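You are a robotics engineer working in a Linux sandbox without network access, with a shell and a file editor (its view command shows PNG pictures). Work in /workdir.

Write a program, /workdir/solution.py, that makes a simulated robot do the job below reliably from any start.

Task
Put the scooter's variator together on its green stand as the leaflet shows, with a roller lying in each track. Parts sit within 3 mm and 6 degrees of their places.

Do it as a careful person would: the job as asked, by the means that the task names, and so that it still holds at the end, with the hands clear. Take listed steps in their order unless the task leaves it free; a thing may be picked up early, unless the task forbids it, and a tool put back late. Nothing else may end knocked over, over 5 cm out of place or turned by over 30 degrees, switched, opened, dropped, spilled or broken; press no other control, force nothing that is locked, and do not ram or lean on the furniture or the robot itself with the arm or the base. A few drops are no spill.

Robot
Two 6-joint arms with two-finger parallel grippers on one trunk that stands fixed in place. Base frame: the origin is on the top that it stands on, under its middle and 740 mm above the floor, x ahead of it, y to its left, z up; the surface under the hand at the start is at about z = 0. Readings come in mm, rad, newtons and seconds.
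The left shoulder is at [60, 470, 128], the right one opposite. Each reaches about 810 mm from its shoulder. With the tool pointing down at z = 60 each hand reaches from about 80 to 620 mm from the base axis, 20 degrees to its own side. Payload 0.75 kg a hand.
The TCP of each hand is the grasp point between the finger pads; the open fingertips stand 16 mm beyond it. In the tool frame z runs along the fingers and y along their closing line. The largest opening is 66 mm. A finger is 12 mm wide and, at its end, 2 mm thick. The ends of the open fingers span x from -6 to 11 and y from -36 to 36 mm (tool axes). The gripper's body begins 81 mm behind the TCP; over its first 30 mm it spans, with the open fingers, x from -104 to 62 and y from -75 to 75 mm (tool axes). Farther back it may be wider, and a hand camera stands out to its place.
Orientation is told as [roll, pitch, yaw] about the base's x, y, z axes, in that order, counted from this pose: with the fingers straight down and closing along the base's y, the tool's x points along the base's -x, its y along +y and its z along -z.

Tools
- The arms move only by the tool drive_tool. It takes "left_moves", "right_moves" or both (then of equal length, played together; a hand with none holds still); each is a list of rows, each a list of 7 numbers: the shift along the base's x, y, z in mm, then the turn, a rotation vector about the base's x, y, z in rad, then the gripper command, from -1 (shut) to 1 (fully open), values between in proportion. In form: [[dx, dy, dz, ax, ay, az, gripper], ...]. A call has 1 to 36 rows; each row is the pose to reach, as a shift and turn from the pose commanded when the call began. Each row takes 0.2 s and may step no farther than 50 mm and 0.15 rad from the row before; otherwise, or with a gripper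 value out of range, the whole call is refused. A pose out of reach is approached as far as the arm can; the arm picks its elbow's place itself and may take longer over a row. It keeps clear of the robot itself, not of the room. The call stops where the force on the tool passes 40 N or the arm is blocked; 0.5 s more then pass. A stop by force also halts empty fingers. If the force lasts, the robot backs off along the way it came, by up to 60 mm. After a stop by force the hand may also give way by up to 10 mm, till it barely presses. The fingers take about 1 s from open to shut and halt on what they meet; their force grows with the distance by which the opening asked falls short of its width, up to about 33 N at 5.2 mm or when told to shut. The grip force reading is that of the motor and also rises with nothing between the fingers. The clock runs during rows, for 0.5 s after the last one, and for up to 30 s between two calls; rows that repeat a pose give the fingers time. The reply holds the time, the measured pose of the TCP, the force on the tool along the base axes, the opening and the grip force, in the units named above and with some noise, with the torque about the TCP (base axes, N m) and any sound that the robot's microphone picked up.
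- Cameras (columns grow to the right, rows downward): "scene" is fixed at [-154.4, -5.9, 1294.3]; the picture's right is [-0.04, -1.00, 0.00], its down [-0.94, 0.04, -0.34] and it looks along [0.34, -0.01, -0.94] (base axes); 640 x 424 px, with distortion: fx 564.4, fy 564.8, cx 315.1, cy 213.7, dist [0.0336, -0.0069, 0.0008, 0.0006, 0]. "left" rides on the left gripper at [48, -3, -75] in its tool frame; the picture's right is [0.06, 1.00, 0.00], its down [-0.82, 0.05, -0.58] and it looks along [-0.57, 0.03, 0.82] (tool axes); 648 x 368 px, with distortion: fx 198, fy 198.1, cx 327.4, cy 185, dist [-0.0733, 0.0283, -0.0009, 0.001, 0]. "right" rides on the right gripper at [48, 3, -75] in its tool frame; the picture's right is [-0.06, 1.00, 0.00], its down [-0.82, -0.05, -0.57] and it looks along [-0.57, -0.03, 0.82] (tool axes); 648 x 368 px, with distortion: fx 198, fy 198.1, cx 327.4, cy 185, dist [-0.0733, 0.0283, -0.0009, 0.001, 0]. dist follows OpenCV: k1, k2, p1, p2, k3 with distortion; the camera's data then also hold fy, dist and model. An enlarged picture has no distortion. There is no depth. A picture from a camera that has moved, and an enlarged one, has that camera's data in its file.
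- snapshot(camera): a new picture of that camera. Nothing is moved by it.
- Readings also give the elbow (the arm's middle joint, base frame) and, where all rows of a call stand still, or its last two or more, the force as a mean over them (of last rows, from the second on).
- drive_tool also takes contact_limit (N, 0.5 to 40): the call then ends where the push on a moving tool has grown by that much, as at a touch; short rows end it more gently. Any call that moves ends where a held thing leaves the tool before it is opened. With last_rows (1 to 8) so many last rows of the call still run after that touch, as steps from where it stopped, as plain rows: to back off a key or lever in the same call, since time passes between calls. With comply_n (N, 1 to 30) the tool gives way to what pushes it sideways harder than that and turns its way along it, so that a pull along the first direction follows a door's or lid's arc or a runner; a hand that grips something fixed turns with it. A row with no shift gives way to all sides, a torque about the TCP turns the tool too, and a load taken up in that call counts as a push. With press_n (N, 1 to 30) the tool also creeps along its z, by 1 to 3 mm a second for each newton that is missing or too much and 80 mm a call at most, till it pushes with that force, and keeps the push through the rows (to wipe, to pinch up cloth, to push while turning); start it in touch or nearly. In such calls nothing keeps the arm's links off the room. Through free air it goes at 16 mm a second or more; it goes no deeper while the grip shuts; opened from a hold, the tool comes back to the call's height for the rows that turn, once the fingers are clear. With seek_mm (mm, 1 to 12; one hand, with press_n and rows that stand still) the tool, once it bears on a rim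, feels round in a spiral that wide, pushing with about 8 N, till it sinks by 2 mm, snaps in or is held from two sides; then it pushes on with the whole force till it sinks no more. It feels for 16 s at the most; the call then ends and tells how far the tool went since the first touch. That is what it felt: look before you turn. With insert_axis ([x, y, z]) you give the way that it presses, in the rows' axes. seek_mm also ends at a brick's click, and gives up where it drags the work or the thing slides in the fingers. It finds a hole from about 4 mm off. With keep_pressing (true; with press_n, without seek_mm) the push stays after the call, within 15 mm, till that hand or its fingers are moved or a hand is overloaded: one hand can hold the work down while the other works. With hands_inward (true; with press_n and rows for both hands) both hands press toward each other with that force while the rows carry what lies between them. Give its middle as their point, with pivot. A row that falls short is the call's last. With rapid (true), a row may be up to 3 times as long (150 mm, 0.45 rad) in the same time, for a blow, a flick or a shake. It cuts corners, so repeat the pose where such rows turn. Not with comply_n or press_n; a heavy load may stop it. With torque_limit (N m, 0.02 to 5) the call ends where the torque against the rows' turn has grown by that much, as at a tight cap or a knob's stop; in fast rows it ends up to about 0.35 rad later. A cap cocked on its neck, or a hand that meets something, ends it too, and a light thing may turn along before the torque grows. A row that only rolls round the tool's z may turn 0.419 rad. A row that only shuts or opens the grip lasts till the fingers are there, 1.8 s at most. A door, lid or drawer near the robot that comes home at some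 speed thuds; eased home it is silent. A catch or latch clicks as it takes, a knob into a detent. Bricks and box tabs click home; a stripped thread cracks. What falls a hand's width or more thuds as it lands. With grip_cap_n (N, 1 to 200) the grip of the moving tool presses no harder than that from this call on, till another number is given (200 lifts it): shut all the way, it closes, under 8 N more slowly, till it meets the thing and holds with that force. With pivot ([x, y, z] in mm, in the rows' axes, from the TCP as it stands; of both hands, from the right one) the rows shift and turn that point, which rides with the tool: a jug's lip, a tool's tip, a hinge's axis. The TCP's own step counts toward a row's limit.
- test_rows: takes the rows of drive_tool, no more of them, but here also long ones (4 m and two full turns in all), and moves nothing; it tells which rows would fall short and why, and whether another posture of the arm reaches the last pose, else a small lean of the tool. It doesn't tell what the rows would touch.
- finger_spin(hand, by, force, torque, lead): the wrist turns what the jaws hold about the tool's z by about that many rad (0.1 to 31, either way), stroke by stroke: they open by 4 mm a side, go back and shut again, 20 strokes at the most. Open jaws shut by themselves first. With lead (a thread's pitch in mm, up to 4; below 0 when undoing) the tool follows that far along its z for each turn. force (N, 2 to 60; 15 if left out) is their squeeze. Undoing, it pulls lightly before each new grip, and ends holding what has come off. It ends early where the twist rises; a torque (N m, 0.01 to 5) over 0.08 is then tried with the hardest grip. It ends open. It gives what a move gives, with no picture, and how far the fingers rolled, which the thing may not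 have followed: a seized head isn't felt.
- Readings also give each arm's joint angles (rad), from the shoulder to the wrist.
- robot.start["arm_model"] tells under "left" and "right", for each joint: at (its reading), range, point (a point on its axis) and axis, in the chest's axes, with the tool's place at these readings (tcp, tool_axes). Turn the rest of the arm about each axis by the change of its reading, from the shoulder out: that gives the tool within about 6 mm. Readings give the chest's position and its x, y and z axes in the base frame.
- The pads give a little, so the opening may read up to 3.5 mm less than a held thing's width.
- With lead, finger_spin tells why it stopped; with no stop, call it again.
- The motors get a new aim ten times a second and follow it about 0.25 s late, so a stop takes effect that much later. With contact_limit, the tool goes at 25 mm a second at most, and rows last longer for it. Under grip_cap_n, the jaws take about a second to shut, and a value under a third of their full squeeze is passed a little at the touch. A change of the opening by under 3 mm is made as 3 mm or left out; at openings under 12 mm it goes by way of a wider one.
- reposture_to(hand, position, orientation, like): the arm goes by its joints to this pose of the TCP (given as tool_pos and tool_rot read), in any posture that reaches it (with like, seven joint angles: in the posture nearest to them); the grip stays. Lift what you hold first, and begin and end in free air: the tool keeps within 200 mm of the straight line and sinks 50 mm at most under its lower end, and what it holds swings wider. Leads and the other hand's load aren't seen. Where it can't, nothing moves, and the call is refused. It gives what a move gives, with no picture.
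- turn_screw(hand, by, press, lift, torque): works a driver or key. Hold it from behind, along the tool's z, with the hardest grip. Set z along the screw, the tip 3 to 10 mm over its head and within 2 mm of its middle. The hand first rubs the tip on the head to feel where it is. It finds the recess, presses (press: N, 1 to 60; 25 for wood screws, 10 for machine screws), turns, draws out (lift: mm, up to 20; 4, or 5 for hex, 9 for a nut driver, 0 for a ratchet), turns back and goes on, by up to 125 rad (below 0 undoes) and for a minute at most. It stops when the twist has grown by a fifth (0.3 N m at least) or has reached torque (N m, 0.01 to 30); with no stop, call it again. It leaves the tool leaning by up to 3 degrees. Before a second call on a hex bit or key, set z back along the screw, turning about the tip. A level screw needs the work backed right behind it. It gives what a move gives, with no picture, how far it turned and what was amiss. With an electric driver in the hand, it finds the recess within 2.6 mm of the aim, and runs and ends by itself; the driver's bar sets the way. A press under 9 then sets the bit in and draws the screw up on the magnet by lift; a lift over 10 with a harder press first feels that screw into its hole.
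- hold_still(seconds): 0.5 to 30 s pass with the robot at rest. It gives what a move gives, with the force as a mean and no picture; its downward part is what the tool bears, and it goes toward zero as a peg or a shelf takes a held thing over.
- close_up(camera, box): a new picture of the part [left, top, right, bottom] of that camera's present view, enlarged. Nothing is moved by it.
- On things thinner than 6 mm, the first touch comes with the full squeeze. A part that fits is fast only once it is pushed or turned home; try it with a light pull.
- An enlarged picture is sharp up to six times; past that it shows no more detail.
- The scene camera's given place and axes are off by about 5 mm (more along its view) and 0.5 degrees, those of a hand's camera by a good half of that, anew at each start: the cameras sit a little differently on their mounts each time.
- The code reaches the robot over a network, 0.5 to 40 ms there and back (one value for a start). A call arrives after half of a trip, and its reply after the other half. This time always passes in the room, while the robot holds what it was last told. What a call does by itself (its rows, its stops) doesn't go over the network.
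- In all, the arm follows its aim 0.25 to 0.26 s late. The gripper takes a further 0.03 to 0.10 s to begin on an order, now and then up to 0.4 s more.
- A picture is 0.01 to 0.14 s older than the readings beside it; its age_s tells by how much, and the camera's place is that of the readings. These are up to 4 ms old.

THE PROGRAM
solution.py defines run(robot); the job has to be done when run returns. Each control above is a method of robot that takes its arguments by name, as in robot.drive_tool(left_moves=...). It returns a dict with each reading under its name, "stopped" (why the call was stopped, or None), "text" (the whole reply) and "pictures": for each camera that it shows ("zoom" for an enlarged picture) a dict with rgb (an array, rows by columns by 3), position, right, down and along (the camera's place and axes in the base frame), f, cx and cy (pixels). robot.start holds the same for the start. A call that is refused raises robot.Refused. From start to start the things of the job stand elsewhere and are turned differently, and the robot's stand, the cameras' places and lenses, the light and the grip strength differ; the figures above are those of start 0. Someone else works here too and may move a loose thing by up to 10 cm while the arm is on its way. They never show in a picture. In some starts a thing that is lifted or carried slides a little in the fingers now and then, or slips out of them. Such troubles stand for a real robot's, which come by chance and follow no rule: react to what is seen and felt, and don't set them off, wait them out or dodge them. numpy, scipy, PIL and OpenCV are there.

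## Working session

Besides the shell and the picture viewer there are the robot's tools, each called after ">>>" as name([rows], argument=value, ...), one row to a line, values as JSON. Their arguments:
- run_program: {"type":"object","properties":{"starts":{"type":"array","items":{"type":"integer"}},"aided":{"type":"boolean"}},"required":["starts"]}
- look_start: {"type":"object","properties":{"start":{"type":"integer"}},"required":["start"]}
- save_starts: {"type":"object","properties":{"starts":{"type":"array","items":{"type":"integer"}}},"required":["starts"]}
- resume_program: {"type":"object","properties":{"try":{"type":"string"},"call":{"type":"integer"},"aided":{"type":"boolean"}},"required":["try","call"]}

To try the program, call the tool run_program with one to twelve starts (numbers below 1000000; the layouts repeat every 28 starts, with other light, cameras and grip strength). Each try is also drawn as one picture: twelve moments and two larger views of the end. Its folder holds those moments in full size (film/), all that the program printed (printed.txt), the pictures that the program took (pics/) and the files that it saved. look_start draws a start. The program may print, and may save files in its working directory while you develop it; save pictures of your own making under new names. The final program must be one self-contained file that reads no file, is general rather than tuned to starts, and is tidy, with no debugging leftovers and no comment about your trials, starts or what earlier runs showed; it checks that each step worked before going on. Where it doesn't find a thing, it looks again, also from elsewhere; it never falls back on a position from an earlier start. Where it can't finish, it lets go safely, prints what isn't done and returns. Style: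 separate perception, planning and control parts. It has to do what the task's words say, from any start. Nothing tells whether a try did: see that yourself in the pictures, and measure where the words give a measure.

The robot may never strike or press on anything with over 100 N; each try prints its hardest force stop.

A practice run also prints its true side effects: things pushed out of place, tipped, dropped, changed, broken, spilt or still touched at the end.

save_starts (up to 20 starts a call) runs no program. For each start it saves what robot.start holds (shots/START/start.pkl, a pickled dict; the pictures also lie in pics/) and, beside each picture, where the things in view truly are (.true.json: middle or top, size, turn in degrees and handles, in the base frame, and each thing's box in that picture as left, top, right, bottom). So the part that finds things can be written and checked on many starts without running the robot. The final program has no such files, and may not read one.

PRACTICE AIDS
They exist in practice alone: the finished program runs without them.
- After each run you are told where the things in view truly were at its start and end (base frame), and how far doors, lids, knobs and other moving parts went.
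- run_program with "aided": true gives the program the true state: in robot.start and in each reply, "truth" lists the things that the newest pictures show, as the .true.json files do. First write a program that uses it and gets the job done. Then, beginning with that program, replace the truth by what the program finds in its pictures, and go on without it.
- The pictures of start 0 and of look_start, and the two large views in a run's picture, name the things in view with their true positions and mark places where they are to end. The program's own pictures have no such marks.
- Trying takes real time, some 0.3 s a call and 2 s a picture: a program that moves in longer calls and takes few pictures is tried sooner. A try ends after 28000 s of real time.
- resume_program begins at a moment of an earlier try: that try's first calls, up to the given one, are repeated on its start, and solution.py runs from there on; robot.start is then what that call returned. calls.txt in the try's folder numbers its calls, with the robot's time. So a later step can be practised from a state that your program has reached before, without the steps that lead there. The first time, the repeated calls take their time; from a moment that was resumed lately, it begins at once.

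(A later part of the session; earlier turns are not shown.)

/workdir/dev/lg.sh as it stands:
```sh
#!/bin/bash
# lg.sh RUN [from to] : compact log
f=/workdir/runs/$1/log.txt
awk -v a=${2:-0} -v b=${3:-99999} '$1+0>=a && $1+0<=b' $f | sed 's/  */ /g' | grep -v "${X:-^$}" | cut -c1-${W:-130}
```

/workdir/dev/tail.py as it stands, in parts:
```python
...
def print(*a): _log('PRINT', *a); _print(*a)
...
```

>>> run_program(starts=[27,130,1066,1160,1183,1054,1035,1112,1048,1186,1076,1092])

```text
start 27: the program ran to its end; ended at 719 s after 466 calls; force stops 0; side effects: none; picture: runs/062_start27/film.png
truly, at the start (base frame, mm): pulley boss middle [119.0, -300.0, 10.0], turned 91.0 degrees; roller weight middle [142.0, 72.0, 9.0], turned 16.0 degrees; roller weight middle [61.0, 60.0, 9.0], turned -80.0 degrees; roller weight middle [200.0, 175.0, 18.0], turned -90.0 degrees; roller weight middle [128.0, -101.0, 9.0], turned 24.0 degrees; roller weight middle [159.0, -68.0, 18.0], turned -27.0 degrees; roller weight middle [133.0, 179.0, 7.0], turned -111.0 degrees; slide piece middle [425.0, -218.0, 17.0], turned 33.0 degrees; slide piece middle [353.0, 311.0, 8.0], turned 84.0 degrees; slide piece middle [450.0, 134.0, 6.0], turned 79.0 degrees; ramp plate middle [260.0, -295.0, 23.0], turned -90.0 degrees; thrust collar middle [377.0, -79.0, 13.0], turned 138.0 degrees; variator pulley middle [275.0, -80.0, 47.0], turned -90.0 degrees; variator job board middle [290.0, -80.0, 15.0], turned -90.0 degrees; leaflet middle [558.0, -91.0, 133.0], turned -87.0 degrees
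truly, at the end (base frame, mm): roller weight middle [263.0, -58.0, 54.0], turned -60.0 degrees; roller weight middle [287.0, -101.0, 54.0], turned -60.0 degrees; roller weight middle [288.0, -58.0, 54.0], turned 60.0 degrees; slide piece middle [306.0, -62.0, 62.0], turned 30.0 degrees; slide piece middle [275.0, -115.0, 62.0], turned -90.0 degrees; slide piece middle [245.0, -62.0, 62.0], turned 150.0 degrees; ramp plate middle [275.0, -80.0, 69.0], turned -90.0 degrees; thrust collar middle [275.0, -80.0, 78.0], turned 171.0 degrees; yellow cloth middle [254.0, -577.0, 20.0], its own corners [[322.0, -480.0, 1.0], [249.0, -541.0, 1.0], [116.0, -579.0, 1.0], [356.0, -653.0, 1.0]], 32% lying open; variator pulley middle [275.0, -80.0, 47.0], turned -90.0 degrees; variator job board middle [290.0, -80.0, 15.0], turned -90.0 degrees; leaflet middle [558.0, -91.0, 133.0], turned -87.0 degrees
The variator is put together.

start 130: the program ran to its end; ended at 876 s after 547 calls; force stops 0; side effects: none; picture: runs/062_start130/film.png
truly, at the start (base frame, mm): pulley boss middle [214.0, -93.0, 28.0], turned 89.0 degrees; roller weight middle [283.0, -29.0, 18.0], turned 115.0 degrees; roller weight middle [210.0, -245.0, 18.0], turned 158.0 degrees; roller weight middle [283.0, 67.0, 18.0], turned -38.0 degrees; roller weight middle [213.0, -3.0, 18.0], turned 121.0 degrees; roller weight middle [245.0, 47.0, 18.0], turned 87.0 degrees; roller weight middle [320.0, 102.0, 18.0], turned 138.0 degrees; slide piece middle [491.0, -86.0, 6.0], turned 177.0 degrees; slide piece middle [470.0, -1.0, 17.0], turned -153.0 degrees; slide piece middle [363.0, 65.0, 17.0], turned 85.0 degrees; ramp plate middle [310.0, -395.0, 23.0], turned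 -90.0 degrees; thrust collar middle [463.0, -331.0, 13.0], turned 145.0 degrees; variator pulley middle [325.0, -180.0, 47.0], turned -90.0 degrees; variator job board middle [340.0, -180.0, 15.0], turned -90.0 degrees; leaflet middle [611.0, -193.0, 133.0], turned -92.0 degrees
truly, at the end (base frame, mm): pulley boss middle [325.0, -180.0, 44.0], turned 80.0 degrees; roller weight middle [313.0, -158.0, 54.0], turned 120.0 degrees; roller weight middle [350.0, -180.0, 54.0], turned -180.0 degrees; roller weight middle [313.0, -201.0, 54.0], turned -120.0 degrees; roller weight middle [337.0, -158.0, 54.0], turned 60.0 degrees; roller weight middle [300.0, -180.0, 54.0], turned 0.0 degrees; roller weight middle [338.0, -202.0, 54.0], turned 123.0 degrees; slide piece middle [356.0, -163.0, 62.0], turned 30.0 degrees; slide piece middle [325.0, -215.0, 62.0], turned -90.0 degrees; slide piece middle [295.0, -163.0, 62.0], turned 150.0 degrees; ramp plate middle [325.0, -180.0, 69.0], turned -90.0 degrees; thrust collar middle [325.0, -180.0, 78.0], turned 144.0 degrees; variator pulley middle [325.0, -180.0, 47.0], turned -90.0 degrees; variator job board middle [340.0, -180.0, 15.0], turned -90.0 degrees; yellow cloth middle [304.0, -678.0, 20.0], its own corners [[371.0, -580.0, 1.0], [299.0, -641.0, 1.0], [166.0, -679.0, 1.0], [406.0, -753.0, 1.0]], 32% lying open; leaflet middle [611.0, -193.0, 133.0], turned -92.0 degrees
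Setback: a slide looks different each time
Setback: a slide looks different each time
Setback: a slide looks different each time
Setback: there is no way to take a slide
The variator is put together.

start 1066: the program ran to its end; ended at 613 s after 407 calls; force stops 0; side effects: none; picture: runs/062_start1066/film.png
truly, at the start (base frame, mm): pulley boss middle [247.0, -225.0, 28.0], turned 71.0 degrees; roller weight middle [71.0, 18.0, 9.0], turned 20.0 degrees; roller weight middle [105.0, -125.0, 9.0], turned 68.0 degrees; roller weight middle [225.0, 183.0, 18.0], turned -136.0 degrees; roller weight middle [106.0, 147.0, 9.0], turned 124.0 degrees; roller weight middle [84.0, -68.0, 9.0], turned 67.0 degrees; roller weight middle [188.0, 205.0, 18.0], turned 95.0 degrees; slide piece middle [293.0, 40.0, 17.0], turned 74.0 degrees; slide piece middle [319.0, 135.0, 17.0], turned 61.0 degrees; slide piece middle [413.0, 98.0, 17.0], turned 121.0 degrees; ramp plate middle [260.0, -295.0, 23.0], turned -90.0 degrees; thrust collar middle [385.0, 39.0, 13.0], turned -3.0 degrees; variator pulley middle [275.0, -80.0, 47.0], turned -90.0 degrees; variator job board middle [290.0, -80.0, 15.0], turned -90.0 degrees; leaflet middle [566.0, -54.0, 133.0], turned -91.0 degrees
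truly, at the end (base frame, mm): pulley boss middle [275.0, -80.0, 44.0], turned 72.0 degrees; roller weight middle [263.0, -59.0, 54.0], turned 119.0 degrees; roller weight middle [263.0, -100.0, 54.0], turned -120.0 degrees; roller weight middle [251.0, -80.0, 54.0], turned 0.0 degrees; roller weight middle [288.0, -102.0, 54.0], turned 120.0 degrees; slide piece middle [306.0, -62.0, 62.0], turned 30.0 degrees; slide piece middle [244.0, -62.0, 62.0], turned 151.0 degrees; slide piece middle [275.0, -115.0, 62.0], turned -90.0 degrees; ramp plate middle [275.0, -79.0, 69.0], turned -90.0 degrees; thrust collar middle [275.0, -80.0, 78.0], turned -64.0 degrees; yellow cloth middle [254.0, -578.0, 20.0], its own corners [[321.0, -480.0, 1.0], [249.0, -541.0, 1.0], [116.0, -579.0, 1.0], [356.0, -653.0, 1.0]], 32% lying open; variator pulley middle [275.0, -80.0, 47.0], turned -90.0 degrees; variator job board middle [290.0, -80.0, 15.0], turned -90.0 degrees
Setback: a roller is not where it was
The variator is put together.

start 1160: the program ran to its end; ended at 710 s after 434 calls; force stops 0; side effects: none; picture: runs/062_start1160/film.png
truly, at the start (base frame, mm): pulley boss middle [174.0, -37.0, 28.0], turned 169.0 degrees; roller weight middle [133.0, 44.0, 7.0], turned 60.0 degrees; roller weight middle [157.0, 88.0, 18.0], turned 45.0 degrees; roller weight middle [290.0, 191.0, 18.0], turned 3.0 degrees; roller weight middle [221.0, 66.0, 18.0], turned 33.0 degrees; roller weight middle [88.0, 33.0, 9.0], turned -21.0 degrees; roller weight middle [158.0, 175.0, 18.0], turned 10.0 degrees; slide piece middle [394.0, -177.0, 17.0], turned -38.0 degrees; slide piece middle [316.0, 146.0, 17.0], turned -169.0 degrees; slide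 piece middle [340.0, 318.0, 8.0], turned 152.0 degrees; ramp plate middle [260.0, -295.0, 23.0], turned -90.0 degrees; thrust collar middle [375.0, -255.0, 13.0], turned -178.0 degrees; variator pulley middle [275.0, -80.0, 47.0], turned -90.0 degrees; variator job board middle [290.0, -80.0, 15.0], turned -90.0 degrees; leaflet middle [550.0, -68.0, 133.0], turned -91.0 degrees
truly, at the end (base frame, mm): pulley boss middle [275.0, -80.0, 44.0], turned 165.0 degrees; roller weight middle [287.0, -58.0, 54.0], turned -120.0 degrees; roller weight middle [251.0, -80.0, 54.0], turned 0.0 degrees; roller weight middle [287.0, -100.0, 54.0], turned 120.0 degrees; roller weight middle [263.0, -58.0, 54.0], turned 120.0 degrees; roller weight middle [263.0, -100.0, 54.0], turned 60.0 degrees; slide piece middle [306.0, -61.0, 62.0], turned 30.0 degrees; slide piece middle [245.0, -62.0, 62.0], turned 150.0 degrees; slide piece middle [275.0, -115.0, 62.0], turned -90.0 degrees; ramp plate middle [275.0, -79.0, 69.0], turned -90.0 degrees; thrust collar middle [275.0, -79.0, 78.0], turned -153.0 degrees; yellow cloth middle [254.0, -577.0, 20.0], its own corners [[322.0, -480.0, 1.0], [249.0, -541.0, 1.0], [116.0, -579.0, 1.0], [356.0, -653.0, 1.0]], 32% lying open; variator pulley middle [275.0, -80.0, 47.0], turned -90.0 degrees; variator job board middle [290.0, -80.0, 15.0], turned -90.0 degrees; leaflet middle [550.0, -68.0, 133.0], turned -91.0 degrees
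The variator is put together.

start 1183: the program ran to its end; ended at 524 s after 378 calls; force stops 0; side effects: none; picture: runs/062_start1183/film.png
truly, at the start (base frame, mm): pulley boss middle [244.0, -49.0, 29.0], turned -20.0 degrees; roller weight middle [186.0, -102.0, 7.0], turned 116.0 degrees; roller weight middle [296.0, 52.0, 18.0], turned 162.0 degrees; roller weight middle [250.0, 75.0, 18.0], turned -90.0 degrees; roller weight middle [164.0, -209.0, 9.0], turned 23.0 degrees; roller weight middle [215.0, -253.0, 18.0], turned 138.0 degrees; roller weight middle [296.0, 93.0, 18.0], turned -90.0 degrees; slide piece middle [450.0, -312.0, 17.0], turned 29.0 degrees; slide piece middle [397.0, -14.0, 17.0], turned 101.0 degrees; slide piece middle [427.0, 110.0, 17.0], turned 171.0 degrees; ramp plate middle [310.0, -395.0, 23.0], turned -90.0 degrees; thrust collar middle [366.0, -290.0, 13.0], turned 2.0 degrees; variator pulley middle [325.0, -180.0, 47.0], turned -90.0 degrees; variator job board middle [340.0, -180.0, 15.0], turned -90.0 degrees; leaflet middle [600.0, -147.0, 133.0], turned -87.0 degrees
truly, at the end (base frame, mm): pulley boss middle [325.0, -180.0, 44.0], turned -55.0 degrees; roller weight middle [312.0, -159.0, 54.0], turned 119.0 degrees; roller weight middle [312.0, -202.0, 54.0], turned 60.0 degrees; roller weight middle [300.0, -181.0, 54.0], turned -180.0 degrees; roller weight middle [336.0, -160.0, 54.0], turned 60.0 degrees; roller weight middle [349.0, -180.0, 54.0], turned 0.0 degrees; roller weight middle [337.0, -202.0, 54.0], turned -60.0 degrees; slide piece middle [355.0, -162.0, 62.0], turned 30.0 degrees; slide piece middle [294.0, -163.0, 62.0], turned 150.0 degrees; slide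 piece middle [325.0, -215.0, 62.0], turned -90.0 degrees; ramp plate middle [324.0, -180.0, 69.0], turned -89.0 degrees; thrust collar middle [325.0, -180.0, 78.0], turned 35.0 degrees; variator pulley middle [324.0, -180.0, 47.0], turned -90.0 degrees; variator job board middle [340.0, -180.0, 15.0], turned -90.0 degrees; yellow cloth middle [304.0, -678.0, 20.0], its own corners [[371.0, -580.0, 1.0], [299.0, -641.0, 1.0], [166.0, -679.0, 1.0], [406.0, -753.0, 1.0]], 32% lying open; leaflet middle [600.0, -147.0, 133.0], turned -87.0 degrees
The variator is put together.

start 1054: the program ran to its end; ended at 644 s after 421 calls; force stops 0; side effects: none; picture: runs/062_start1054/film.png
truly, at the start (base frame, mm): pulley boss middle [214.0, -93.0, 28.0], turned 89.0 degrees; roller weight middle [283.0, -29.0, 18.0], turned 115.0 degrees; roller weight middle [210.0, -245.0, 18.0], turned 158.0 degrees; roller weight middle [283.0, 67.0, 18.0], turned -38.0 degrees; roller weight middle [213.0, -3.0, 18.0], turned 121.0 degrees; roller weight middle [245.0, 47.0, 18.0], turned 87.0 degrees; roller weight middle [320.0, 102.0, 18.0], turned 138.0 degrees; slide piece middle [492.0, -86.0, 6.0], turned 177.0 degrees; slide piece middle [470.0, -1.0, 17.0], turned -153.0 degrees; slide piece middle [363.0, 65.0, 17.0], turned 85.0 degrees; ramp plate middle [310.0, -395.0, 23.0], turned -90.0 degrees; thrust collar middle [463.0, -331.0, 13.0], turned 145.0 degrees; variator pulley middle [325.0, -180.0, 47.0], turned -90.0 degrees; variator job board middle [340.0, -180.0, 15.0], turned -90.0 degrees; leaflet middle [611.0, -193.0, 133.0], turned -92.0 degrees
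truly, at the end (base frame, mm): pulley boss middle [325.0, -180.0, 44.0], turned 65.0 degrees; roller weight middle [313.0, -158.0, 54.0], turned 120.0 degrees; roller weight middle [350.0, -180.0, 54.0], turned 180.0 degrees; roller weight middle [312.0, -201.0, 54.0], turned 60.0 degrees; roller weight middle [336.0, -159.0, 54.0], turned 60.0 degrees; roller weight middle [300.0, -180.0, 54.0], turned 0.0 degrees; roller weight middle [337.0, -202.0, 54.0], turned 119.0 degrees; slide piece middle [355.0, -162.0, 62.0], turned 30.0 degrees; slide piece middle [325.0, -215.0, 62.0], turned -90.0 degrees; slide piece middle [294.0, -163.0, 62.0], turned 150.0 degrees; ramp plate middle [325.0, -180.0, 69.0], turned -90.0 degrees; thrust collar middle [325.0, -180.0, 78.0], turned -35.0 degrees; variator pulley middle [325.0, -180.0, 47.0], turned -90.0 degrees; variator job board middle [340.0, -180.0, 15.0], turned -90.0 degrees; yellow cloth middle [304.0, -677.0, 20.0], its own corners [[372.0, -580.0, 1.0], [300.0, -641.0, 1.0], [166.0, -679.0, 1.0], [406.0, -753.0, 1.0]], 32% lying open; leaflet middle [611.0, -193.0, 133.0], turned -92.0 degrees
Setback: the right arm was stopped: stopped in row 3 (right hand): the held thing left the tool; the commanded pose is now the measured one
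The variator is put together.

start 1035: the program ran to its end; ended at 781 s after 487 calls; force stops 0; side effects: none; picture: runs/062_start1035/film.png
truly, at the start (base frame, mm): pulley boss middle [119.0, -300.0, 10.0], turned 91.0 degrees; roller weight middle [142.0, 72.0, 9.0], turned 16.0 degrees; roller weight middle [61.0, 60.0, 9.0], turned -80.0 degrees; roller weight middle [200.0, 175.0, 18.0], turned -90.0 degrees; roller weight middle [128.0, -101.0, 9.0], turned 24.0 degrees; roller weight middle [159.0, -68.0, 18.0], turned -27.0 degrees; roller weight middle [133.0, 179.0, 7.0], turned -111.0 degrees; slide piece middle [425.0, -218.0, 17.0], turned 33.0 degrees; slide piece middle [353.0, 311.0, 8.0], turned 84.0 degrees; slide piece middle [450.0, 134.0, 6.0], turned 79.0 degrees; ramp plate middle [260.0, -295.0, 23.0], turned -90.0 degrees; thrust collar middle [377.0, -79.0, 13.0], turned 138.0 degrees; variator pulley middle [275.0, -80.0, 47.0], turned -90.0 degrees; variator job board middle [290.0, -80.0, 15.0], turned -90.0 degrees; leaflet middle [558.0, -91.0, 133.0], turned -87.0 degrees
truly, at the end (base frame, mm): pulley boss middle [275.0, -80.0, 44.0], turned -124.0 degrees; roller weight middle [250.0, -80.0, 54.0], turned 0.0 degrees; roller weight middle [263.0, -59.0, 54.0], turned -60.0 degrees; roller weight middle [287.0, -100.0, 54.0], turned -60.0 degrees; roller weight middle [300.0, -80.0, 54.0], turned 0.0 degrees; roller weight middle [287.0, -59.0, 54.0], turned 60.0 degrees; roller weight middle [263.0, -101.0, 54.0], turned -118.0 degrees; slide piece middle [306.0, -62.0, 62.0], turned 30.0 degrees; slide piece middle [275.0, -115.0, 62.0], turned -90.0 degrees; slide piece middle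 [244.0, -62.0, 62.0], turned 150.0 degrees; ramp plate middle [275.0, -80.0, 69.0], turned -90.0 degrees; thrust collar middle [275.0, -80.0, 78.0], turned 158.0 degrees; yellow cloth middle [254.0, -577.0, 20.0], its own corners [[322.0, -480.0, 1.0], [249.0, -541.0, 1.0], [116.0, -579.0, 1.0], [356.0, -653.0, 1.0]], 32% lying open; variator pulley middle [275.0, -80.0, 47.0], turned -90.0 degrees; variator job board middle [290.0, -80.0, 15.0], turned -90.0 degrees; leaflet middle [558.0, -91.0, 133.0], turned -87.0 degrees
The variator is put together.

start 1112: the program ran to its end; ended at 598 s after 409 calls; force stops 0; side effects: none; picture: runs/062_start1112/film.png
truly, at the start (base frame, mm): pulley boss middle [84.0, -30.0, 19.0], turned -77.0 degrees; roller weight middle [46.0, 65.0, 9.0], turned -149.0 degrees; roller weight middle [156.0, 91.0, 18.0], turned -89.0 degrees; roller weight middle [249.0, 207.0, 18.0], turned -165.0 degrees; roller weight middle [159.0, -172.0, 18.0], turned 25.0 degrees; roller weight middle [113.0, 33.0, 9.0], turned -51.0 degrees; roller weight middle [170.0, 193.0, 18.0], turned -168.0 degrees; slide piece middle [405.0, -74.0, 17.0], turned 176.0 degrees; slide piece middle [421.0, 104.0, 17.0], turned -62.0 degrees; slide piece middle [369.0, 82.0, 17.0], turned 157.0 degrees; ramp plate middle [260.0, -295.0, 23.0], turned -90.0 degrees; thrust collar middle [405.0, -219.0, 13.0], turned 28.0 degrees; variator pulley middle [275.0, -80.0, 47.0], turned -90.0 degrees; variator job board middle [290.0, -80.0, 15.0], turned -90.0 degrees; leaflet middle [552.0, -26.0, 133.0], turned -93.0 degrees
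truly, at the end (base frame, mm): roller weight middle [251.0, -80.0, 54.0], turned 180.0 degrees; roller weight middle [287.0, -101.0, 54.0], turned -60.0 degrees; roller weight middle [300.0, -80.0, 54.0], turned 0.0 degrees; roller weight middle [287.0, -58.0, 54.0], turned -120.0 degrees; roller weight middle [263.0, -101.0, 54.0], turned -120.0 degrees; slide piece middle [306.0, -63.0, 62.0], turned 30.0 degrees; slide piece middle [275.0, -115.0, 62.0], turned -90.0 degrees; slide piece middle [245.0, -62.0, 62.0], turned 150.0 degrees; ramp plate middle [275.0, -80.0, 69.0], turned -90.0 degrees; thrust collar middle [275.0, -80.0, 78.0], turned 59.0 degrees; yellow cloth middle [254.0, -578.0, 20.0], its own corners [[321.0, -480.0, 1.0], [249.0, -541.0, 1.0], [116.0, -579.0, 1.0], [356.0, -653.0, 1.0]], 32% lying open; variator pulley middle [275.0, -80.0, 47.0], turned -90.0 degrees; variator job board middle [290.0, -80.0, 15.0], turned -90.0 degrees
The variator is put together.

start 1048: the program ran to its end; ended at 664 s after 425 calls; force stops 0; side effects: none; picture: runs/062_start1048/film.png
truly, at the start (base frame, mm): pulley boss middle [174.0, -37.0, 28.0], turned 169.0 degrees; roller weight middle [133.0, 44.0, 7.0], turned 60.0 degrees; roller weight middle [157.0, 88.0, 18.0], turned 45.0 degrees; roller weight middle [290.0, 191.0, 18.0], turned 2.0 degrees; roller weight middle [222.0, 66.0, 18.0], turned 33.0 degrees; roller weight middle [88.0, 33.0, 9.0], turned -21.0 degrees; roller weight middle [158.0, 175.0, 18.0], turned 10.0 degrees; slide piece middle [394.0, -177.0, 17.0], turned -38.0 degrees; slide piece middle [316.0, 146.0, 17.0], turned -169.0 degrees; slide piece middle [340.0, 318.0, 8.0], turned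 152.0 degrees; ramp plate middle [260.0, -295.0, 23.0], turned -90.0 degrees; thrust collar middle [375.0, -255.0, 13.0], turned -178.0 degrees; yellow cloth middle [254.0, -578.0, 20.0], its own corners [[321.0, -480.0, 1.0], [249.0, -541.0, 1.0], [116.0, -579.0, 1.0], [356.0, -653.0, 1.0]], 32% lying open; variator pulley middle [275.0, -80.0, 47.0], turned -90.0 degrees; leaflet middle [550.0, -68.0, 133.0], turned -91.0 degrees; variator job board middle [290.0, -80.0, 15.0], turned -90.0 degrees
truly, at the end (base frame, mm): pulley boss middle [275.0, -80.0, 44.0], turned 161.0 degrees; roller weight middle [287.0, -59.0, 54.0], turned 60.0 degrees; roller weight middle [250.0, -80.0, 54.0], turned 0.0 degrees; roller weight middle [288.0, -102.0, 54.0], turned 120.0 degrees; roller weight middle [263.0, -59.0, 54.0], turned 120.0 degrees; roller weight middle [262.0, -102.0, 54.0], turned 60.0 degrees; slide piece middle [305.0, -62.0, 62.0], turned 30.0 degrees; slide piece middle [245.0, -63.0, 62.0], turned 150.0 degrees; slide piece middle [275.0, -115.0, 62.0], turned -90.0 degrees; ramp plate middle [275.0, -80.0, 69.0], turned -90.0 degrees; thrust collar middle [275.0, -80.0, 78.0], turned -144.0 degrees; yellow cloth middle [254.0, -578.0, 20.0], its own corners [[321.0, -480.0, 1.0], [249.0, -541.0, 1.0], [116.0, -579.0, 1.0], [356.0, -653.0, 1.0]], 32% lying open; variator pulley middle [275.0, -80.0, 47.0], turned -90.0 degrees; variator job board middle [290.0, -80.0, 15.0], turned -90.0 degrees; leaflet middle [550.0, -68.0, 133.0], turned -91.0 degrees
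The variator is put together.

start 1186: the program ran to its end; ended at 828 s after 497 calls; force stops 0; side effects: none; picture: runs/062_start1186/film.png
truly, at the start (base frame, mm): pulley boss middle [234.0, 63.0, 29.0], turned -94.0 degrees; roller weight middle [214.0, -59.0, 18.0], turned -48.0 degrees; roller weight middle [185.0, -1.0, 7.0], turned 122.0 degrees; roller weight middle [195.0, 212.0, 9.0], turned 65.0 degrees; roller weight middle [183.0, -164.0, 7.0], turned -57.0 degrees; roller weight middle [173.0, 159.0, 9.0], turned 18.0 degrees; roller weight middle [241.0, 196.0, 18.0], turned -59.0 degrees; slide piece middle [433.0, 39.0, 17.0], turned 151.0 degrees; slide piece middle [443.0, 209.0, 17.0], turned -158.0 degrees; slide piece middle [365.0, 149.0, 17.0], turned -122.0 degrees; ramp plate middle [310.0, -295.0, 23.0], turned -90.0 degrees; thrust collar middle [364.0, -221.0, 13.0], turned -173.0 degrees; yellow cloth middle [304.0, -578.0, 20.0], its own corners [[371.0, -480.0, 1.0], [299.0, -541.0, 1.0], [166.0, -579.0, 1.0], [406.0, -653.0, 1.0]], 32% lying open; variator pulley middle [325.0, -80.0, 47.0], turned -90.0 degrees; variator job board middle [340.0, -80.0, 15.0], turned -90.0 degrees
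truly, at the end (base frame, mm): pulley boss middle [325.0, -80.0, 44.0], turned -111.0 degrees; roller weight middle [337.0, -59.0, 54.0], turned -120.0 degrees; roller weight middle [312.0, -58.0, 54.0], turned -60.0 degrees; roller weight middle [337.0, -101.0, 54.0], turned 120.0 degrees; roller weight middle [312.0, -101.0, 54.0], turned -120.0 degrees; slide piece middle [356.0, -62.0, 62.0], turned 30.0 degrees; slide piece middle [325.0, -116.0, 62.0], turned -90.0 degrees; slide piece middle [294.0, -62.0, 62.0], turned 150.0 degrees; ramp plate middle [325.0, -80.0, 69.0], turned -90.0 degrees; thrust collar middle [325.0, -80.0, 78.0], turned -147.0 degrees; yellow cloth middle [304.0, -578.0, 20.0], its own corners [[371.0, -480.0, 1.0], [299.0, -541.0, 1.0], [166.0, -579.0, 1.0], [406.0, -653.0, 1.0]], 32% lying open; variator pulley middle [325.0, -80.0, 47.0], turned -90.0 degrees; variator job board middle [340.0, -80.0, 15.0], turned -90.0 degrees
Setback: there is no way to take a roller
The variator is put together.

start 1076: the program ran to its end; ended at 664 s after 433 calls; force stops 0; side effects: none; picture: runs/062_start1076/film.png
truly, at the start (base frame, mm): pulley boss middle [174.0, -37.0, 28.0], turned 169.0 degrees; roller weight middle [133.0, 44.0, 7.0], turned 60.0 degrees; roller weight middle [157.0, 88.0, 18.0], turned 45.0 degrees; roller weight middle [290.0, 191.0, 18.0], turned 2.0 degrees; roller weight middle [222.0, 66.0, 18.0], turned 33.0 degrees; roller weight middle [88.0, 33.0, 9.0], turned -21.0 degrees; roller weight middle [158.0, 175.0, 18.0], turned 10.0 degrees; slide piece middle [394.0, -177.0, 17.0], turned -38.0 degrees; slide piece middle [316.0, 146.0, 17.0], turned -169.0 degrees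; slide piece middle [340.0, 318.0, 8.0], turned 152.0 degrees; ramp plate middle [260.0, -295.0, 23.0], turned -90.0 degrees; thrust collar middle [375.0, -255.0, 13.0], turned -178.0 degrees; yellow cloth middle [254.0, -578.0, 20.0], its own corners [[321.0, -480.0, 1.0], [249.0, -541.0, 1.0], [116.0, -579.0, 1.0], [356.0, -653.0, 1.0]], 32% lying open; variator pulley middle [275.0, -80.0, 47.0], turned -90.0 degrees; leaflet middle [550.0, -68.0, 133.0], turned -91.0 degrees; variator job board middle [290.0, -80.0, 15.0], turned -90.0 degrees
truly, at the end (base frame, mm): pulley boss middle [275.0, -80.0, 44.0], turned 173.0 degrees; roller weight middle [251.0, -80.0, 54.0], turned 0.0 degrees; roller weight middle [288.0, -102.0, 54.0], turned 120.0 degrees; roller weight middle [263.0, -58.0, 54.0], turned 120.0 degrees; roller weight middle [263.0, -101.0, 54.0], turned 60.0 degrees; slide piece middle [306.0, -62.0, 62.0], turned 30.0 degrees; slide piece middle [245.0, -62.0, 62.0], turned 150.0 degrees; slide piece middle [275.0, -116.0, 62.0], turned -90.0 degrees; ramp plate middle [275.0, -80.0, 69.0], turned -90.0 degrees; thrust collar middle [275.0, -80.0, 78.0], turned -157.0 degrees; yellow cloth middle [254.0, -578.0, 20.0], its own corners [[321.0, -480.0, 1.0], [249.0, -541.0, 1.0], [116.0, -579.0, 1.0], [356.0, -653.0, 1.0]], 32% lying open; variator pulley middle [275.0, -80.0, 47.0], turned -90.0 degrees; variator job board middle [290.0, -80.0, 15.0], turned -90.0 degrees; leaflet middle [550.0, -68.0, 133.0], turned -91.0 degrees
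The variator is put together.

start 1092: the program ran to its end; ended at 660 s after 431 calls; force stops 0; side effects: none; picture: runs/062_start1092/film.png
truly, at the start (base frame, mm): pulley boss middle [300.0, -215.0, 28.0], turned -115.0 degrees; roller weight middle [125.0, -47.0, 9.0], turned -105.0 degrees; roller weight middle [213.0, -59.0, 18.0], turned 28.0 degrees; roller weight middle [228.0, 179.0, 18.0], turned -172.0 degrees; roller weight middle [268.0, 127.0, 18.0], turned 58.0 degrees; roller weight middle [210.0, -126.0, 18.0], turned 79.0 degrees; roller weight middle [331.0, 175.0, 18.0], turned -84.0 degrees; slide piece middle [363.0, 54.0, 17.0], turned -132.0 degrees; slide piece middle [498.0, 144.0, 8.0], turned 158.0 degrees; slide piece middle [460.0, 137.0, 17.0], turned -14.0 degrees; ramp plate middle [310.0, -295.0, 23.0], turned -90.0 degrees; thrust collar middle [453.0, -13.0, 13.0], turned -127.0 degrees; variator pulley middle [325.0, -80.0, 47.0], turned -90.0 degrees; variator job board middle [340.0, -80.0, 15.0], turned -90.0 degrees; leaflet middle [619.0, -114.0, 133.0], turned -92.0 degrees
truly, at the end (base frame, mm): pulley boss middle [325.0, -80.0, 44.0], turned -114.0 degrees; roller weight middle [313.0, -59.0, 54.0], turned 120.0 degrees; roller weight middle [313.0, -102.0, 54.0], turned -120.0 degrees; roller weight middle [301.0, -80.0, 54.0], turned 0.0 degrees; roller weight middle [350.0, -80.0, 54.0], turned 0.0 degrees; roller weight middle [337.0, -102.0, 54.0], turned -60.0 degrees; slide piece middle [356.0, -62.0, 62.0], turned 30.0 degrees; slide piece middle [325.0, -115.0, 62.0], turned -90.0 degrees; slide piece middle [295.0, -62.0, 62.0], turned 150.0 degrees; ramp plate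 middle [325.0, -80.0, 69.0], turned -90.0 degrees; thrust collar middle [325.0, -80.0, 78.0], turned -130.0 degrees; yellow cloth middle [304.0, -577.0, 20.0], its own corners [[372.0, -480.0, 1.0], [299.0, -541.0, 1.0], [166.0, -579.0, 1.0], [406.0, -653.0, 1.0]], 32% lying open; variator pulley middle [325.0, -80.0, 47.0], turned -90.0 degrees; variator job board middle [340.0, -80.0, 15.0], turned -90.0 degrees
Setback: the fingers missed a roller
The variator is put together.
```

```bash
cd /workdir && grep -n -E "slide|Setback|leaflet" runs/062_start130/log.txt | grep -v -E "held|seat|HOME|-> None" | cut -c1-150 | head -90; echo; grep -B8 -A8 "no way" runs/062_start1186/log.txt | cut -c1-150
```

```text
8: 17    19 leaflet (array([192.,  -7.]), np.float64(-3.2000000000000015))
22: 30    22 rec slide (149,179,14) -> (151.7,180.6,8.0) z(0.0,-0.0,1.0) yaw -153 fit 0.82 269 col 0.95
25: 32    22 rec slide (40,240,14) -> (40.2,243.7,16.0) z(-0.0,-0.0,1.0) yaw 85 fit 0.75 275 col 0.95
26: 33    22 rec slide (156,92,14) -> (167.9,92.2,5.8) z(1.0,-0.0,0.0) yaw 0 fit 0.63 172 col 0.92
228:268   367 PLAN slide right lean 10 open 22 cost 0.40 tips (168,92,4) spot (-6,-126,9) way 2
230:270   375 hov slide (168,92,6) -> (170.5,88.5,5.1) z(1.0,-0.1,0.1) yaw -11 fit 0.62 481 col 0.89
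231:271   375 PLAN slide right lean 10 open 22 cost 0.22 tips (171,88,4) spot (-6,-126,9) way 1
240:281   393 PLAN slide right lean 40 open 22 cost 2.15 tips (-4,-135,15) spot (-6,-126,9) way 1
242:283   403 hov slide (-8,-128,15) -> (-7.0,-123.9,15.4) z(0.5,-0.9,0.0) yaw 26 fit 0.68 708 col 0.70
243:284   403 PLAN slide right lean -40 open 22 cost 0.94 tips (-7,-123,14) spot (-6,-126,9) way 2
245:286   413 hov slide (-7,-124,15) -> (-8.4,-125.5,14.8) z(0.5,-0.9,-0.1) yaw 30 fit 0.73 610 col 0.76
246:287   413 PLAN slide right lean 40 open 23 cost 2.33 tips (-5,-132,15) spot (-6,-126,9) way 2
248:289   424 hov slide (-8,-125,15) -> (-6.9,-124.1,15.4) z(0.5,-0.9,0.0) yaw 17 fit 0.69 730 col 0.70
249:290   424 PLAN slide right lean -40 open 22 cost 0.95 tips (-7,-123,14) spot (-6,-126,9) way 2
251:292   435 hov slide (-7,-124,15) -> (-8.5,-125.2,12.0) z(0.5,-0.9,-0.1) yaw 30 fit 0.74 592 col 0.79
252:293   435 PLAN slide right lean 40 open 23 cost 2.34 tips (-5,-132,12) spot (-6,-126,9) way 1
254:295   446 hov slide (-8,-125,12) -> (-6.7,-124.0,15.6) z(0.5,-0.9,0.0) yaw 25 fit 0.68 733 col 0.70
255:296   446 PLAN slide right lean -40 open 22 cost 0.95 tips (-7,-123,14) spot (-6,-126,9) way 2
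257:298   456 hov slide (-7,-124,16) -> (-8.0,-125.2,14.5) z(0.5,-0.9,-0.1) yaw 115 fit 0.87 352 col 0.82
258:298   456 PRINT Setback: a slide looks different each time
259:301   459 PLAN slide right lean 40 open 22 cost 2.37 tips (-4,-132,15) spot (-6,-126,9) way 1
261:303   469 hov slide (-8,-125,14) -> (-6.8,-124.0,15.4) z(0.5,-0.9,0.0) yaw 20 fit 0.71 719 col 0.70
262:304   469 PLAN slide right lean -40 open 22 cost 1.24 tips (-7,-123,14) spot (-6,-126,9) way 2
264:306   479 hov slide (-7,-124,15) -> (-8.2,-125.4,14.9) z(0.5,-0.9,-0.1) yaw 122 fit 0.81 331 col 0.83
265:307   479 PLAN slide right lean 40 open 22 cost 2.35 tips (-4,-132,15) spot (-6,-126,9) way 2
267:309   491 hov slide (-8,-125,15) -> (-6.8,-124.2,15.8) z(0.5,-0.9,0.0) yaw 26 fit 0.68 648 col 0.70
268:310   491 PLAN slide right lean -40 open 22 cost 1.24 tips (-7,-123,15) spot (-6,-126,9) way 2
270:312   501 hov slide (-7,-124,16) -> (-8.6,-125.7,15.2) z(0.5,-0.9,-0.1) yaw 30 fit 0.74 432 col 0.80
271:313   501 PLAN slide right lean 40 open 23 cost 2.49 tips (-5,-132,15) spot (-6,-126,9) way 2
273:315   512 hov slide (-9,-126,15) -> (-7.1,-124.0,15.4) z(0.5,-0.9,0.0) yaw 21 fit 0.69 685 col 0.70
274:316   512 PLAN slide right lean -40 open 22 cost 1.24 tips (-8,-123,14) spot (-6,-126,9) way 2
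276:318   522 hov slide (-7,-124,15) -> (-8.6,-125.1,11.6) z(0.5,-0.9,-0.1) yaw 30 fit 0.77 602 col 0.79
277:318   522 PRINT Setback: a slide looks different each time
282:325   525 PLAN slide right lean 0 open 23 cost 0.74 tips (-9,-125,10) spot (42,-127,9) way 1
284:327   534 hov slide (-9,-125,12) -> (-8.0,-126.7,14.8) z(0.5,-0.9,-0.0) yaw 47 fit 0.63 394 col 0.97
285:328   534 PLAN slide right lean -40 open 22 cost 0.96 tips (-8,-126,14) spot (-6,-126,9) way 1
287:330   539 hov slide (-8,-127,15) -> (-8.9,-124.8,11.4) z(0.5,-0.9,-0.1) yaw 30 fit 0.75 420 col 0.80
288:331   539 PLAN slide right lean 40 open 18 cost 2.87 tips (-5,-131,11) spot (-6,-126,9) way 1
290:333   549 hov slide (-9,-125,11) -> (-6.7,-124.1,15.5) z(0.5,-0.9,0.0) yaw 21 fit 0.68 740 col 0.70
291:334   549 PLAN slide right lean -40 open 22 cost 1.03 tips (-7,-123,14) spot (-6,-126,9) way 2
293:336   560 hov slide (-7,-124,16) -> (-8.0,-125.2,15.0) z(0.5,-0.9,-0.1) yaw 111 fit 0.80 419 col 0.84
298:341   560 PLAN slide right lean 0 open 22 cost 0.45 tips (-8,-125,14) spot (42,-127,9) way 1
300:343   571 hov slide (-8,-125,15) -> (-7.9,-127.0,14.1) z(0.5,-0.9,-0.0) yaw 108 fit 0.63 386 col 0.98
301:344   571 PLAN slide right lean -40 open 22 cost 0.97 tips (-8,-126,13) spot (-6,-126,9) way 1
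303:346   576 hov slide (-8,-127,14) -> (-8.2,-125.7,13.2) z(0.5,-0.9,-0.0) yaw 29 fit 0.68 655 col 0.83
304:346   576 PRINT Setback: a slide looks different each time
306:350   579 PLAN slide right lean -40 open 23 cost 2.67 tips (-5,-132,14) spot (-6,-126,9) way 1
308:352   584 hov slide (-8,-126,13) -> (-7.7,-126.0,15.4) z(0.5,-0.9,-0.0) yaw 55 fit 0.78 445 col 0.84
309:353   584 PLAN slide right lean -40 open 22 cost 1.46 tips (-7,-127,17) spot (-6,-126,9) way 1
319:364   608 PLAN slide right lean 0 open 22 cost 0.32 tips (-7,-126,19) spot False way 1
321:366   612 hov slide (-7,-126,18) -> (-6.9,-126.6,16.0) z(0.0,0.0,1.0) yaw 151 fit 0.75 674 col 0.90
322:366   612 PLAN slide right lean 0 open 22 cost 0.18 tips (-7,-127,17) spot False way 1
343:387   650 PLAN slide left lean 0 open 22 cost 0.21 tips (40,244,15) spot (-167,166,0) way 1
345:389   654 hov slide (40,244,16) -> (41.2,245.3,16.3) z(-0.0,0.0,1.0) yaw 85 fit 0.79 750 col 0.94
346:389   654 PLAN slide left lean 0 open 22 cost 0.03 tips (41,245,15) spot (-167,166,0) way 1
355:400   678 PLAN slide right lean 0 open 22 cost 0.15 tips (-167,167,7) spot False way 1
357:402   683 hov slide (-167,167,6) -> (-164.3,166.9,7.8) z(-0.0,0.0,1.0) yaw 69 fit 0.68 763 col 0.78
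358:403   683 PLAN slide right lean 0 open 22 cost 0.01 tips (-164,167,9) spot False way 1
379:422   711 PRINT Setback: there is no way to take a slide
390:447   740 rec slide (148,180,14) -> (147.1,179.0,16.0) z(-0.0,-0.0,1.0) yaw -152 fit 0.79 277 col 0.94
391:448   740 PLAN slide right lean 20 open 22 cost 0.82 tips (148,179,15) spot (-6,-126,9) way 1
393:450   746 hov slide (147,179,16) -> (151.2,174.9,16.2) z(-0.0,0.0,1.0) yaw -154 fit 0.77 760 col 0.87
394:451   746 PLAN slide right lean 20 open 22 cost 0.60 tips (152,175,15) spot (-6,-126,9) way 1
403:461   765 PLAN slide right lean 0 open 22 cost 0.12 tips (-7,-128,18) spot False way 1
405:463   768 hov slide (-7,-128,17) -> (-7.9,-127.3,15.8) z(-0.0,0.0,1.0) yaw 150 fit 0.73 725 col 0.81
406:463   768 PLAN slide right lean 0 open 22 cost 0.06 tips (-8,-127,17) spot False way 1

254   418 held@ roller d(0.1,-0.0,-0.2) turn(0.2,2.5,0.1) w 13.0 best 0.93
254   418  HOME roller True
255   419  grip 16.4 -> 15.8
257   421  pulley (0.2,0.3,0.2) 0.1 0.79 447
258   421 seat roller True (0.2,0.6,0.4) (0.1,-0.5,0.2) best 0.92 n 381
259   421 PLAN roller right lean 40 open 20 cost 2.25 tips (-132,293,7) spot False way 2
260   426  down (-3.5,1.0,0.7) bias (0,1,-4,-0,2,-1)
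261   426 hov roller (-132,295,5) -> (-129.5,290.9,8.7) z(-0.9,0.4,-0.0) yaw -112 fit 0.92 372 col 0.90
261   426 PRINT Setback: there is no way to take a roller
267   439  grip 66.0 -> 66.0
269   439 rec roller (-133,294,14) -> (-133.1,291.5,9.5) z(0.4,0.9,-0.2) yaw -111 fit 0.66 345 col 0.73
270   439 PLAN roller left lean -10 open 24 cost 2.47 tips (-136,286,7) spot (-98,73,9) way 1
271   444  down (-1.0,-0.3,-0.3) bias (0,-2,-0,-1,-1,1)
272   444 hov roller (-133,291,10) -> (-132.3,288.9,11.4) z(-0.9,0.4,0.0) yaw 176 fit 0.94 598 col 0.98
273   444 PLAN roller left lean -30 open 29 cost 2.08 tips (-137,291,8) spot (-98,73,9) way 2
274   451  down (0.9,-0.3,0.0) bias (0,-3,-0,3,-1,-4)
275   451 hov roller (-132,289,11) -> (-132.9,288.4,11.0) z(-0.9,0.4,-0.0) yaw 56 fit 0.86 617 col 0.86
```

```bash
cd /workdir && cat runs/0{43,44,46,47,48,62}_*/printed.txt | grep Setback | sed 's/row [0-9]*/row N/' | cut -c1-100 | sort | uniq -c | sort -rn; grep -c "looks different" runs/0[3-6]*/printed.txt | grep -v ":0"; echo; grep -c "no way to take" runs/0[4-6]*/printed.txt | grep -v ":0"; cat > /tmp/osc.py <<'E'
import glob,collections
c=collections.Counter()
for f in sorted(glob.glob('/workdir/runs/0[4-6]*/log.txt')):
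    n=0
    for l in open(f):
        w=l.split()
        if len(w)>2 and w[2]=='hov': n+=1; kind=w[3]
        elif len(w)>2 and w[2] in('align','PRINT'):
            if n: c[n]+=1
            if n>=4: print(f.split('/')[-2],w[0],kind,n)
            n=0
print(c)
E
python /tmp/osc.py
```

```text
     17 Setback: the pulley is not where it was
     14 Setback: there is no way to take a roller
     13 Setback: a roller is not where it was
      8 Setback: the right arm was stopped: stopped in row N (right hand): the held thing left the tool; the
      7 Setback: a slide is not where it was
      7 Setback: a boss is not where it was
      6 Setback: there is no way to take a boss
      4 Setback: the fingers do not get round a roller
      3 Setback: the fingers missed a roller
      3 Setback: no loose roller is in sight
      3 Setback: a slide looks different each time
      1 Setback: there is no way to take a slide
      1 Setback: the fingers missed a slide
      1 Setback: the fingers do not get round a slide
      1 Setback: the fingers do not get round a plate
      1 Setback: a plate is not where it was
runs/051_start12/printed.txt:1
runs/062_start130/printed.txt:3

runs/043_start267/printed.txt:1
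runs/043_start275/printed.txt:6
runs/044_start276/printed.txt:10
runs/046_start295/printed.txt:1
runs/048_start323/printed.txt:1
runs/050_start15/printed.txt:1
runs/050_start20/printed.txt:2
runs/050_start21/printed.txt:3
runs/051_start10/printed.txt:2
runs/062_start1186/printed.txt:1
runs/062_start130/printed.txt:1
050_start18 299 slide 4
051_start12 212 roller 6
062_start130 298 slide 6
062_start130 318 slide 6
062_start130 346 slide 6
Counter({1: 1994, 2: 53, 3: 10, 6: 4, 4: 1})
```

```bash
cd /workdir && X='down' W=150 dev/lg.sh 051_start12 190 230; echo; X='down' W=150 dev/lg.sh 050_start18 285 302
```

```text
194 180 rec roller (-198,212,14) -> (-196.8,214.1,9.0) z(-0.9,0.3,-0.0) yaw -28 fit 0.81 360 col 0.87
195 180 PLAN roller left lean -40 open 24 cost 2.27 tips (-143,126,5) spot (-71,96,9) way 1
197 187 hov roller (-143,125,5) -> (-140.7,122.5,5.1) z(0.0,0.0,1.0) yaw -7 fit 0.66 1045 col 0.99
198 187 PLAN roller left lean 0 open 29 cost 0.20 tips (-141,123,2) spot (-71,96,9) way 1
200 196 hov roller (-141,123,5) -> (-141.5,125.9,6.4) z(-0.0,0.0,1.0) yaw -6 fit 0.61 996 col 1.00
201 196 PLAN roller left lean -40 open 24 cost 2.34 tips (-142,126,6) spot (-71,96,9) way 1
203 203 hov roller (-142,126,6) -> (-140.9,122.3,5.5) z(0.0,0.0,1.0) yaw -5 fit 0.65 1051 col 0.99
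204 203 PLAN roller left lean 0 open 29 cost 0.18 tips (-141,122,2) spot (-71,96,9) way 1
206 214 hov roller (-141,122,5) -> (-141.2,125.5,6.3) z(-0.0,0.0,1.0) yaw -4 fit 0.60 999 col 1.00
207 214 PLAN roller left lean -40 open 24 cost 2.33 tips (-141,126,6) spot (-71,96,9) way 1
209 221 hov roller (-141,125,6) -> (-140.8,122.5,5.5) z(0.0,0.0,1.0) yaw -0 fit 0.66 1049 col 1.00
210 221 PLAN roller left lean 0 open 29 cost 0.18 tips (-141,122,2) spot (-71,96,9) way 1
212 229 hov roller (-141,122,6) -> (-141.4,125.4,6.4) z(0.0,0.0,1.0) yaw 0 fit 0.64 993 col 0.99
212 229 PRINT Setback: a roller looks different each time
216 236 PLAN roller right lean 10 open 25 cost 0.40 tips (-54,147,20) spot False way 1
218 240 hov roller (-54,147,17) -> (-54.4,145.3,18.3) z(-0.5,0.8,0.0) yaw 59 fit 0.92 600 col 0.95
219 240 PLAN roller right lean 0 open 25 cost 0.20 tips (-54,145,21) spot False way 1
221 247 trim (-0.37,0.09,-0.01)
221 247 align (-0.6,-0.5,-0.0) 3.1 (0.2,0.1,0.0)
222 250 lower (1.1,0.3,-0.9) z 20.4 F (2,6,-0)
223 251 grip 0.0 -> 12.9
226 255 held roller d(1.5,-0.0,-1.5) turn(1.0,4.2,-0.1) w 12.9 best 0.93
227 255 pulley (-0.2,-0.0,0.5) -0.0 0.81 593
229 257 held roller d(0.0,-0.0,-0.0) turn(0.1,-4.4,-0.1) w 12.9 best 0.91
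230 257 pulley (-0.6,-0.5,0.4) -0.0 0.81 496

285 400 PLAN slide right lean -40 open 22 cost 0.97 tips (-4,-127,14) spot (-4,-127,9) way 1
287 409 hov slide (-4,-128,15) -> (-3.7,-127.5,15.0) z(0.5,-0.9,-0.1) yaw 139 fit 0.86 406 col 0.83
288 409 PLAN slide right lean 45 open 22 cost 1.82 tips (-1,-132,16) spot (-4,-127,9) way 2
290 421 hov slide (-4,-128,15) -> (-3.0,-126.9,15.7) z(0.5,-0.9,0.0) yaw 1 fit 0.77 686 col 0.70
291 421 PLAN slide right lean -40 open 22 cost 0.95 tips (-3,-126,15) spot (-4,-127,9) way 2
293 432 hov slide (-3,-127,16) -> (-3.7,-127.3,15.2) z(0.5,-0.9,-0.1) yaw 115 fit 0.93 358 col 0.81
294 432 PLAN slide right lean 45 open 22 cost 1.84 tips (-1,-131,16) spot (-4,-127,9) way 2
296 443 hov slide (-4,-127,15) -> (-3.1,-127.0,15.8) z(0.5,-0.9,0.0) yaw 7 fit 0.81 662 col 0.70
297 443 test_rows 1 is at the shoulder); short by 1.0 mm and 2.478 rad; another posture of the arm reaches t
298 443 PLAN slide right lean 45 open 22 cost 1.10 tips (-4,-126,15) spot (-4,-127,9) way 1
299 449 align (-0.1,-0.2,-0.0) 0.3 (-0.0,0.0,0.0)
300 452 lower (0.1,0.1,0.1) z 14.8 F (-3,0,1)
301 453 grip 0.0 -> 10.3
```

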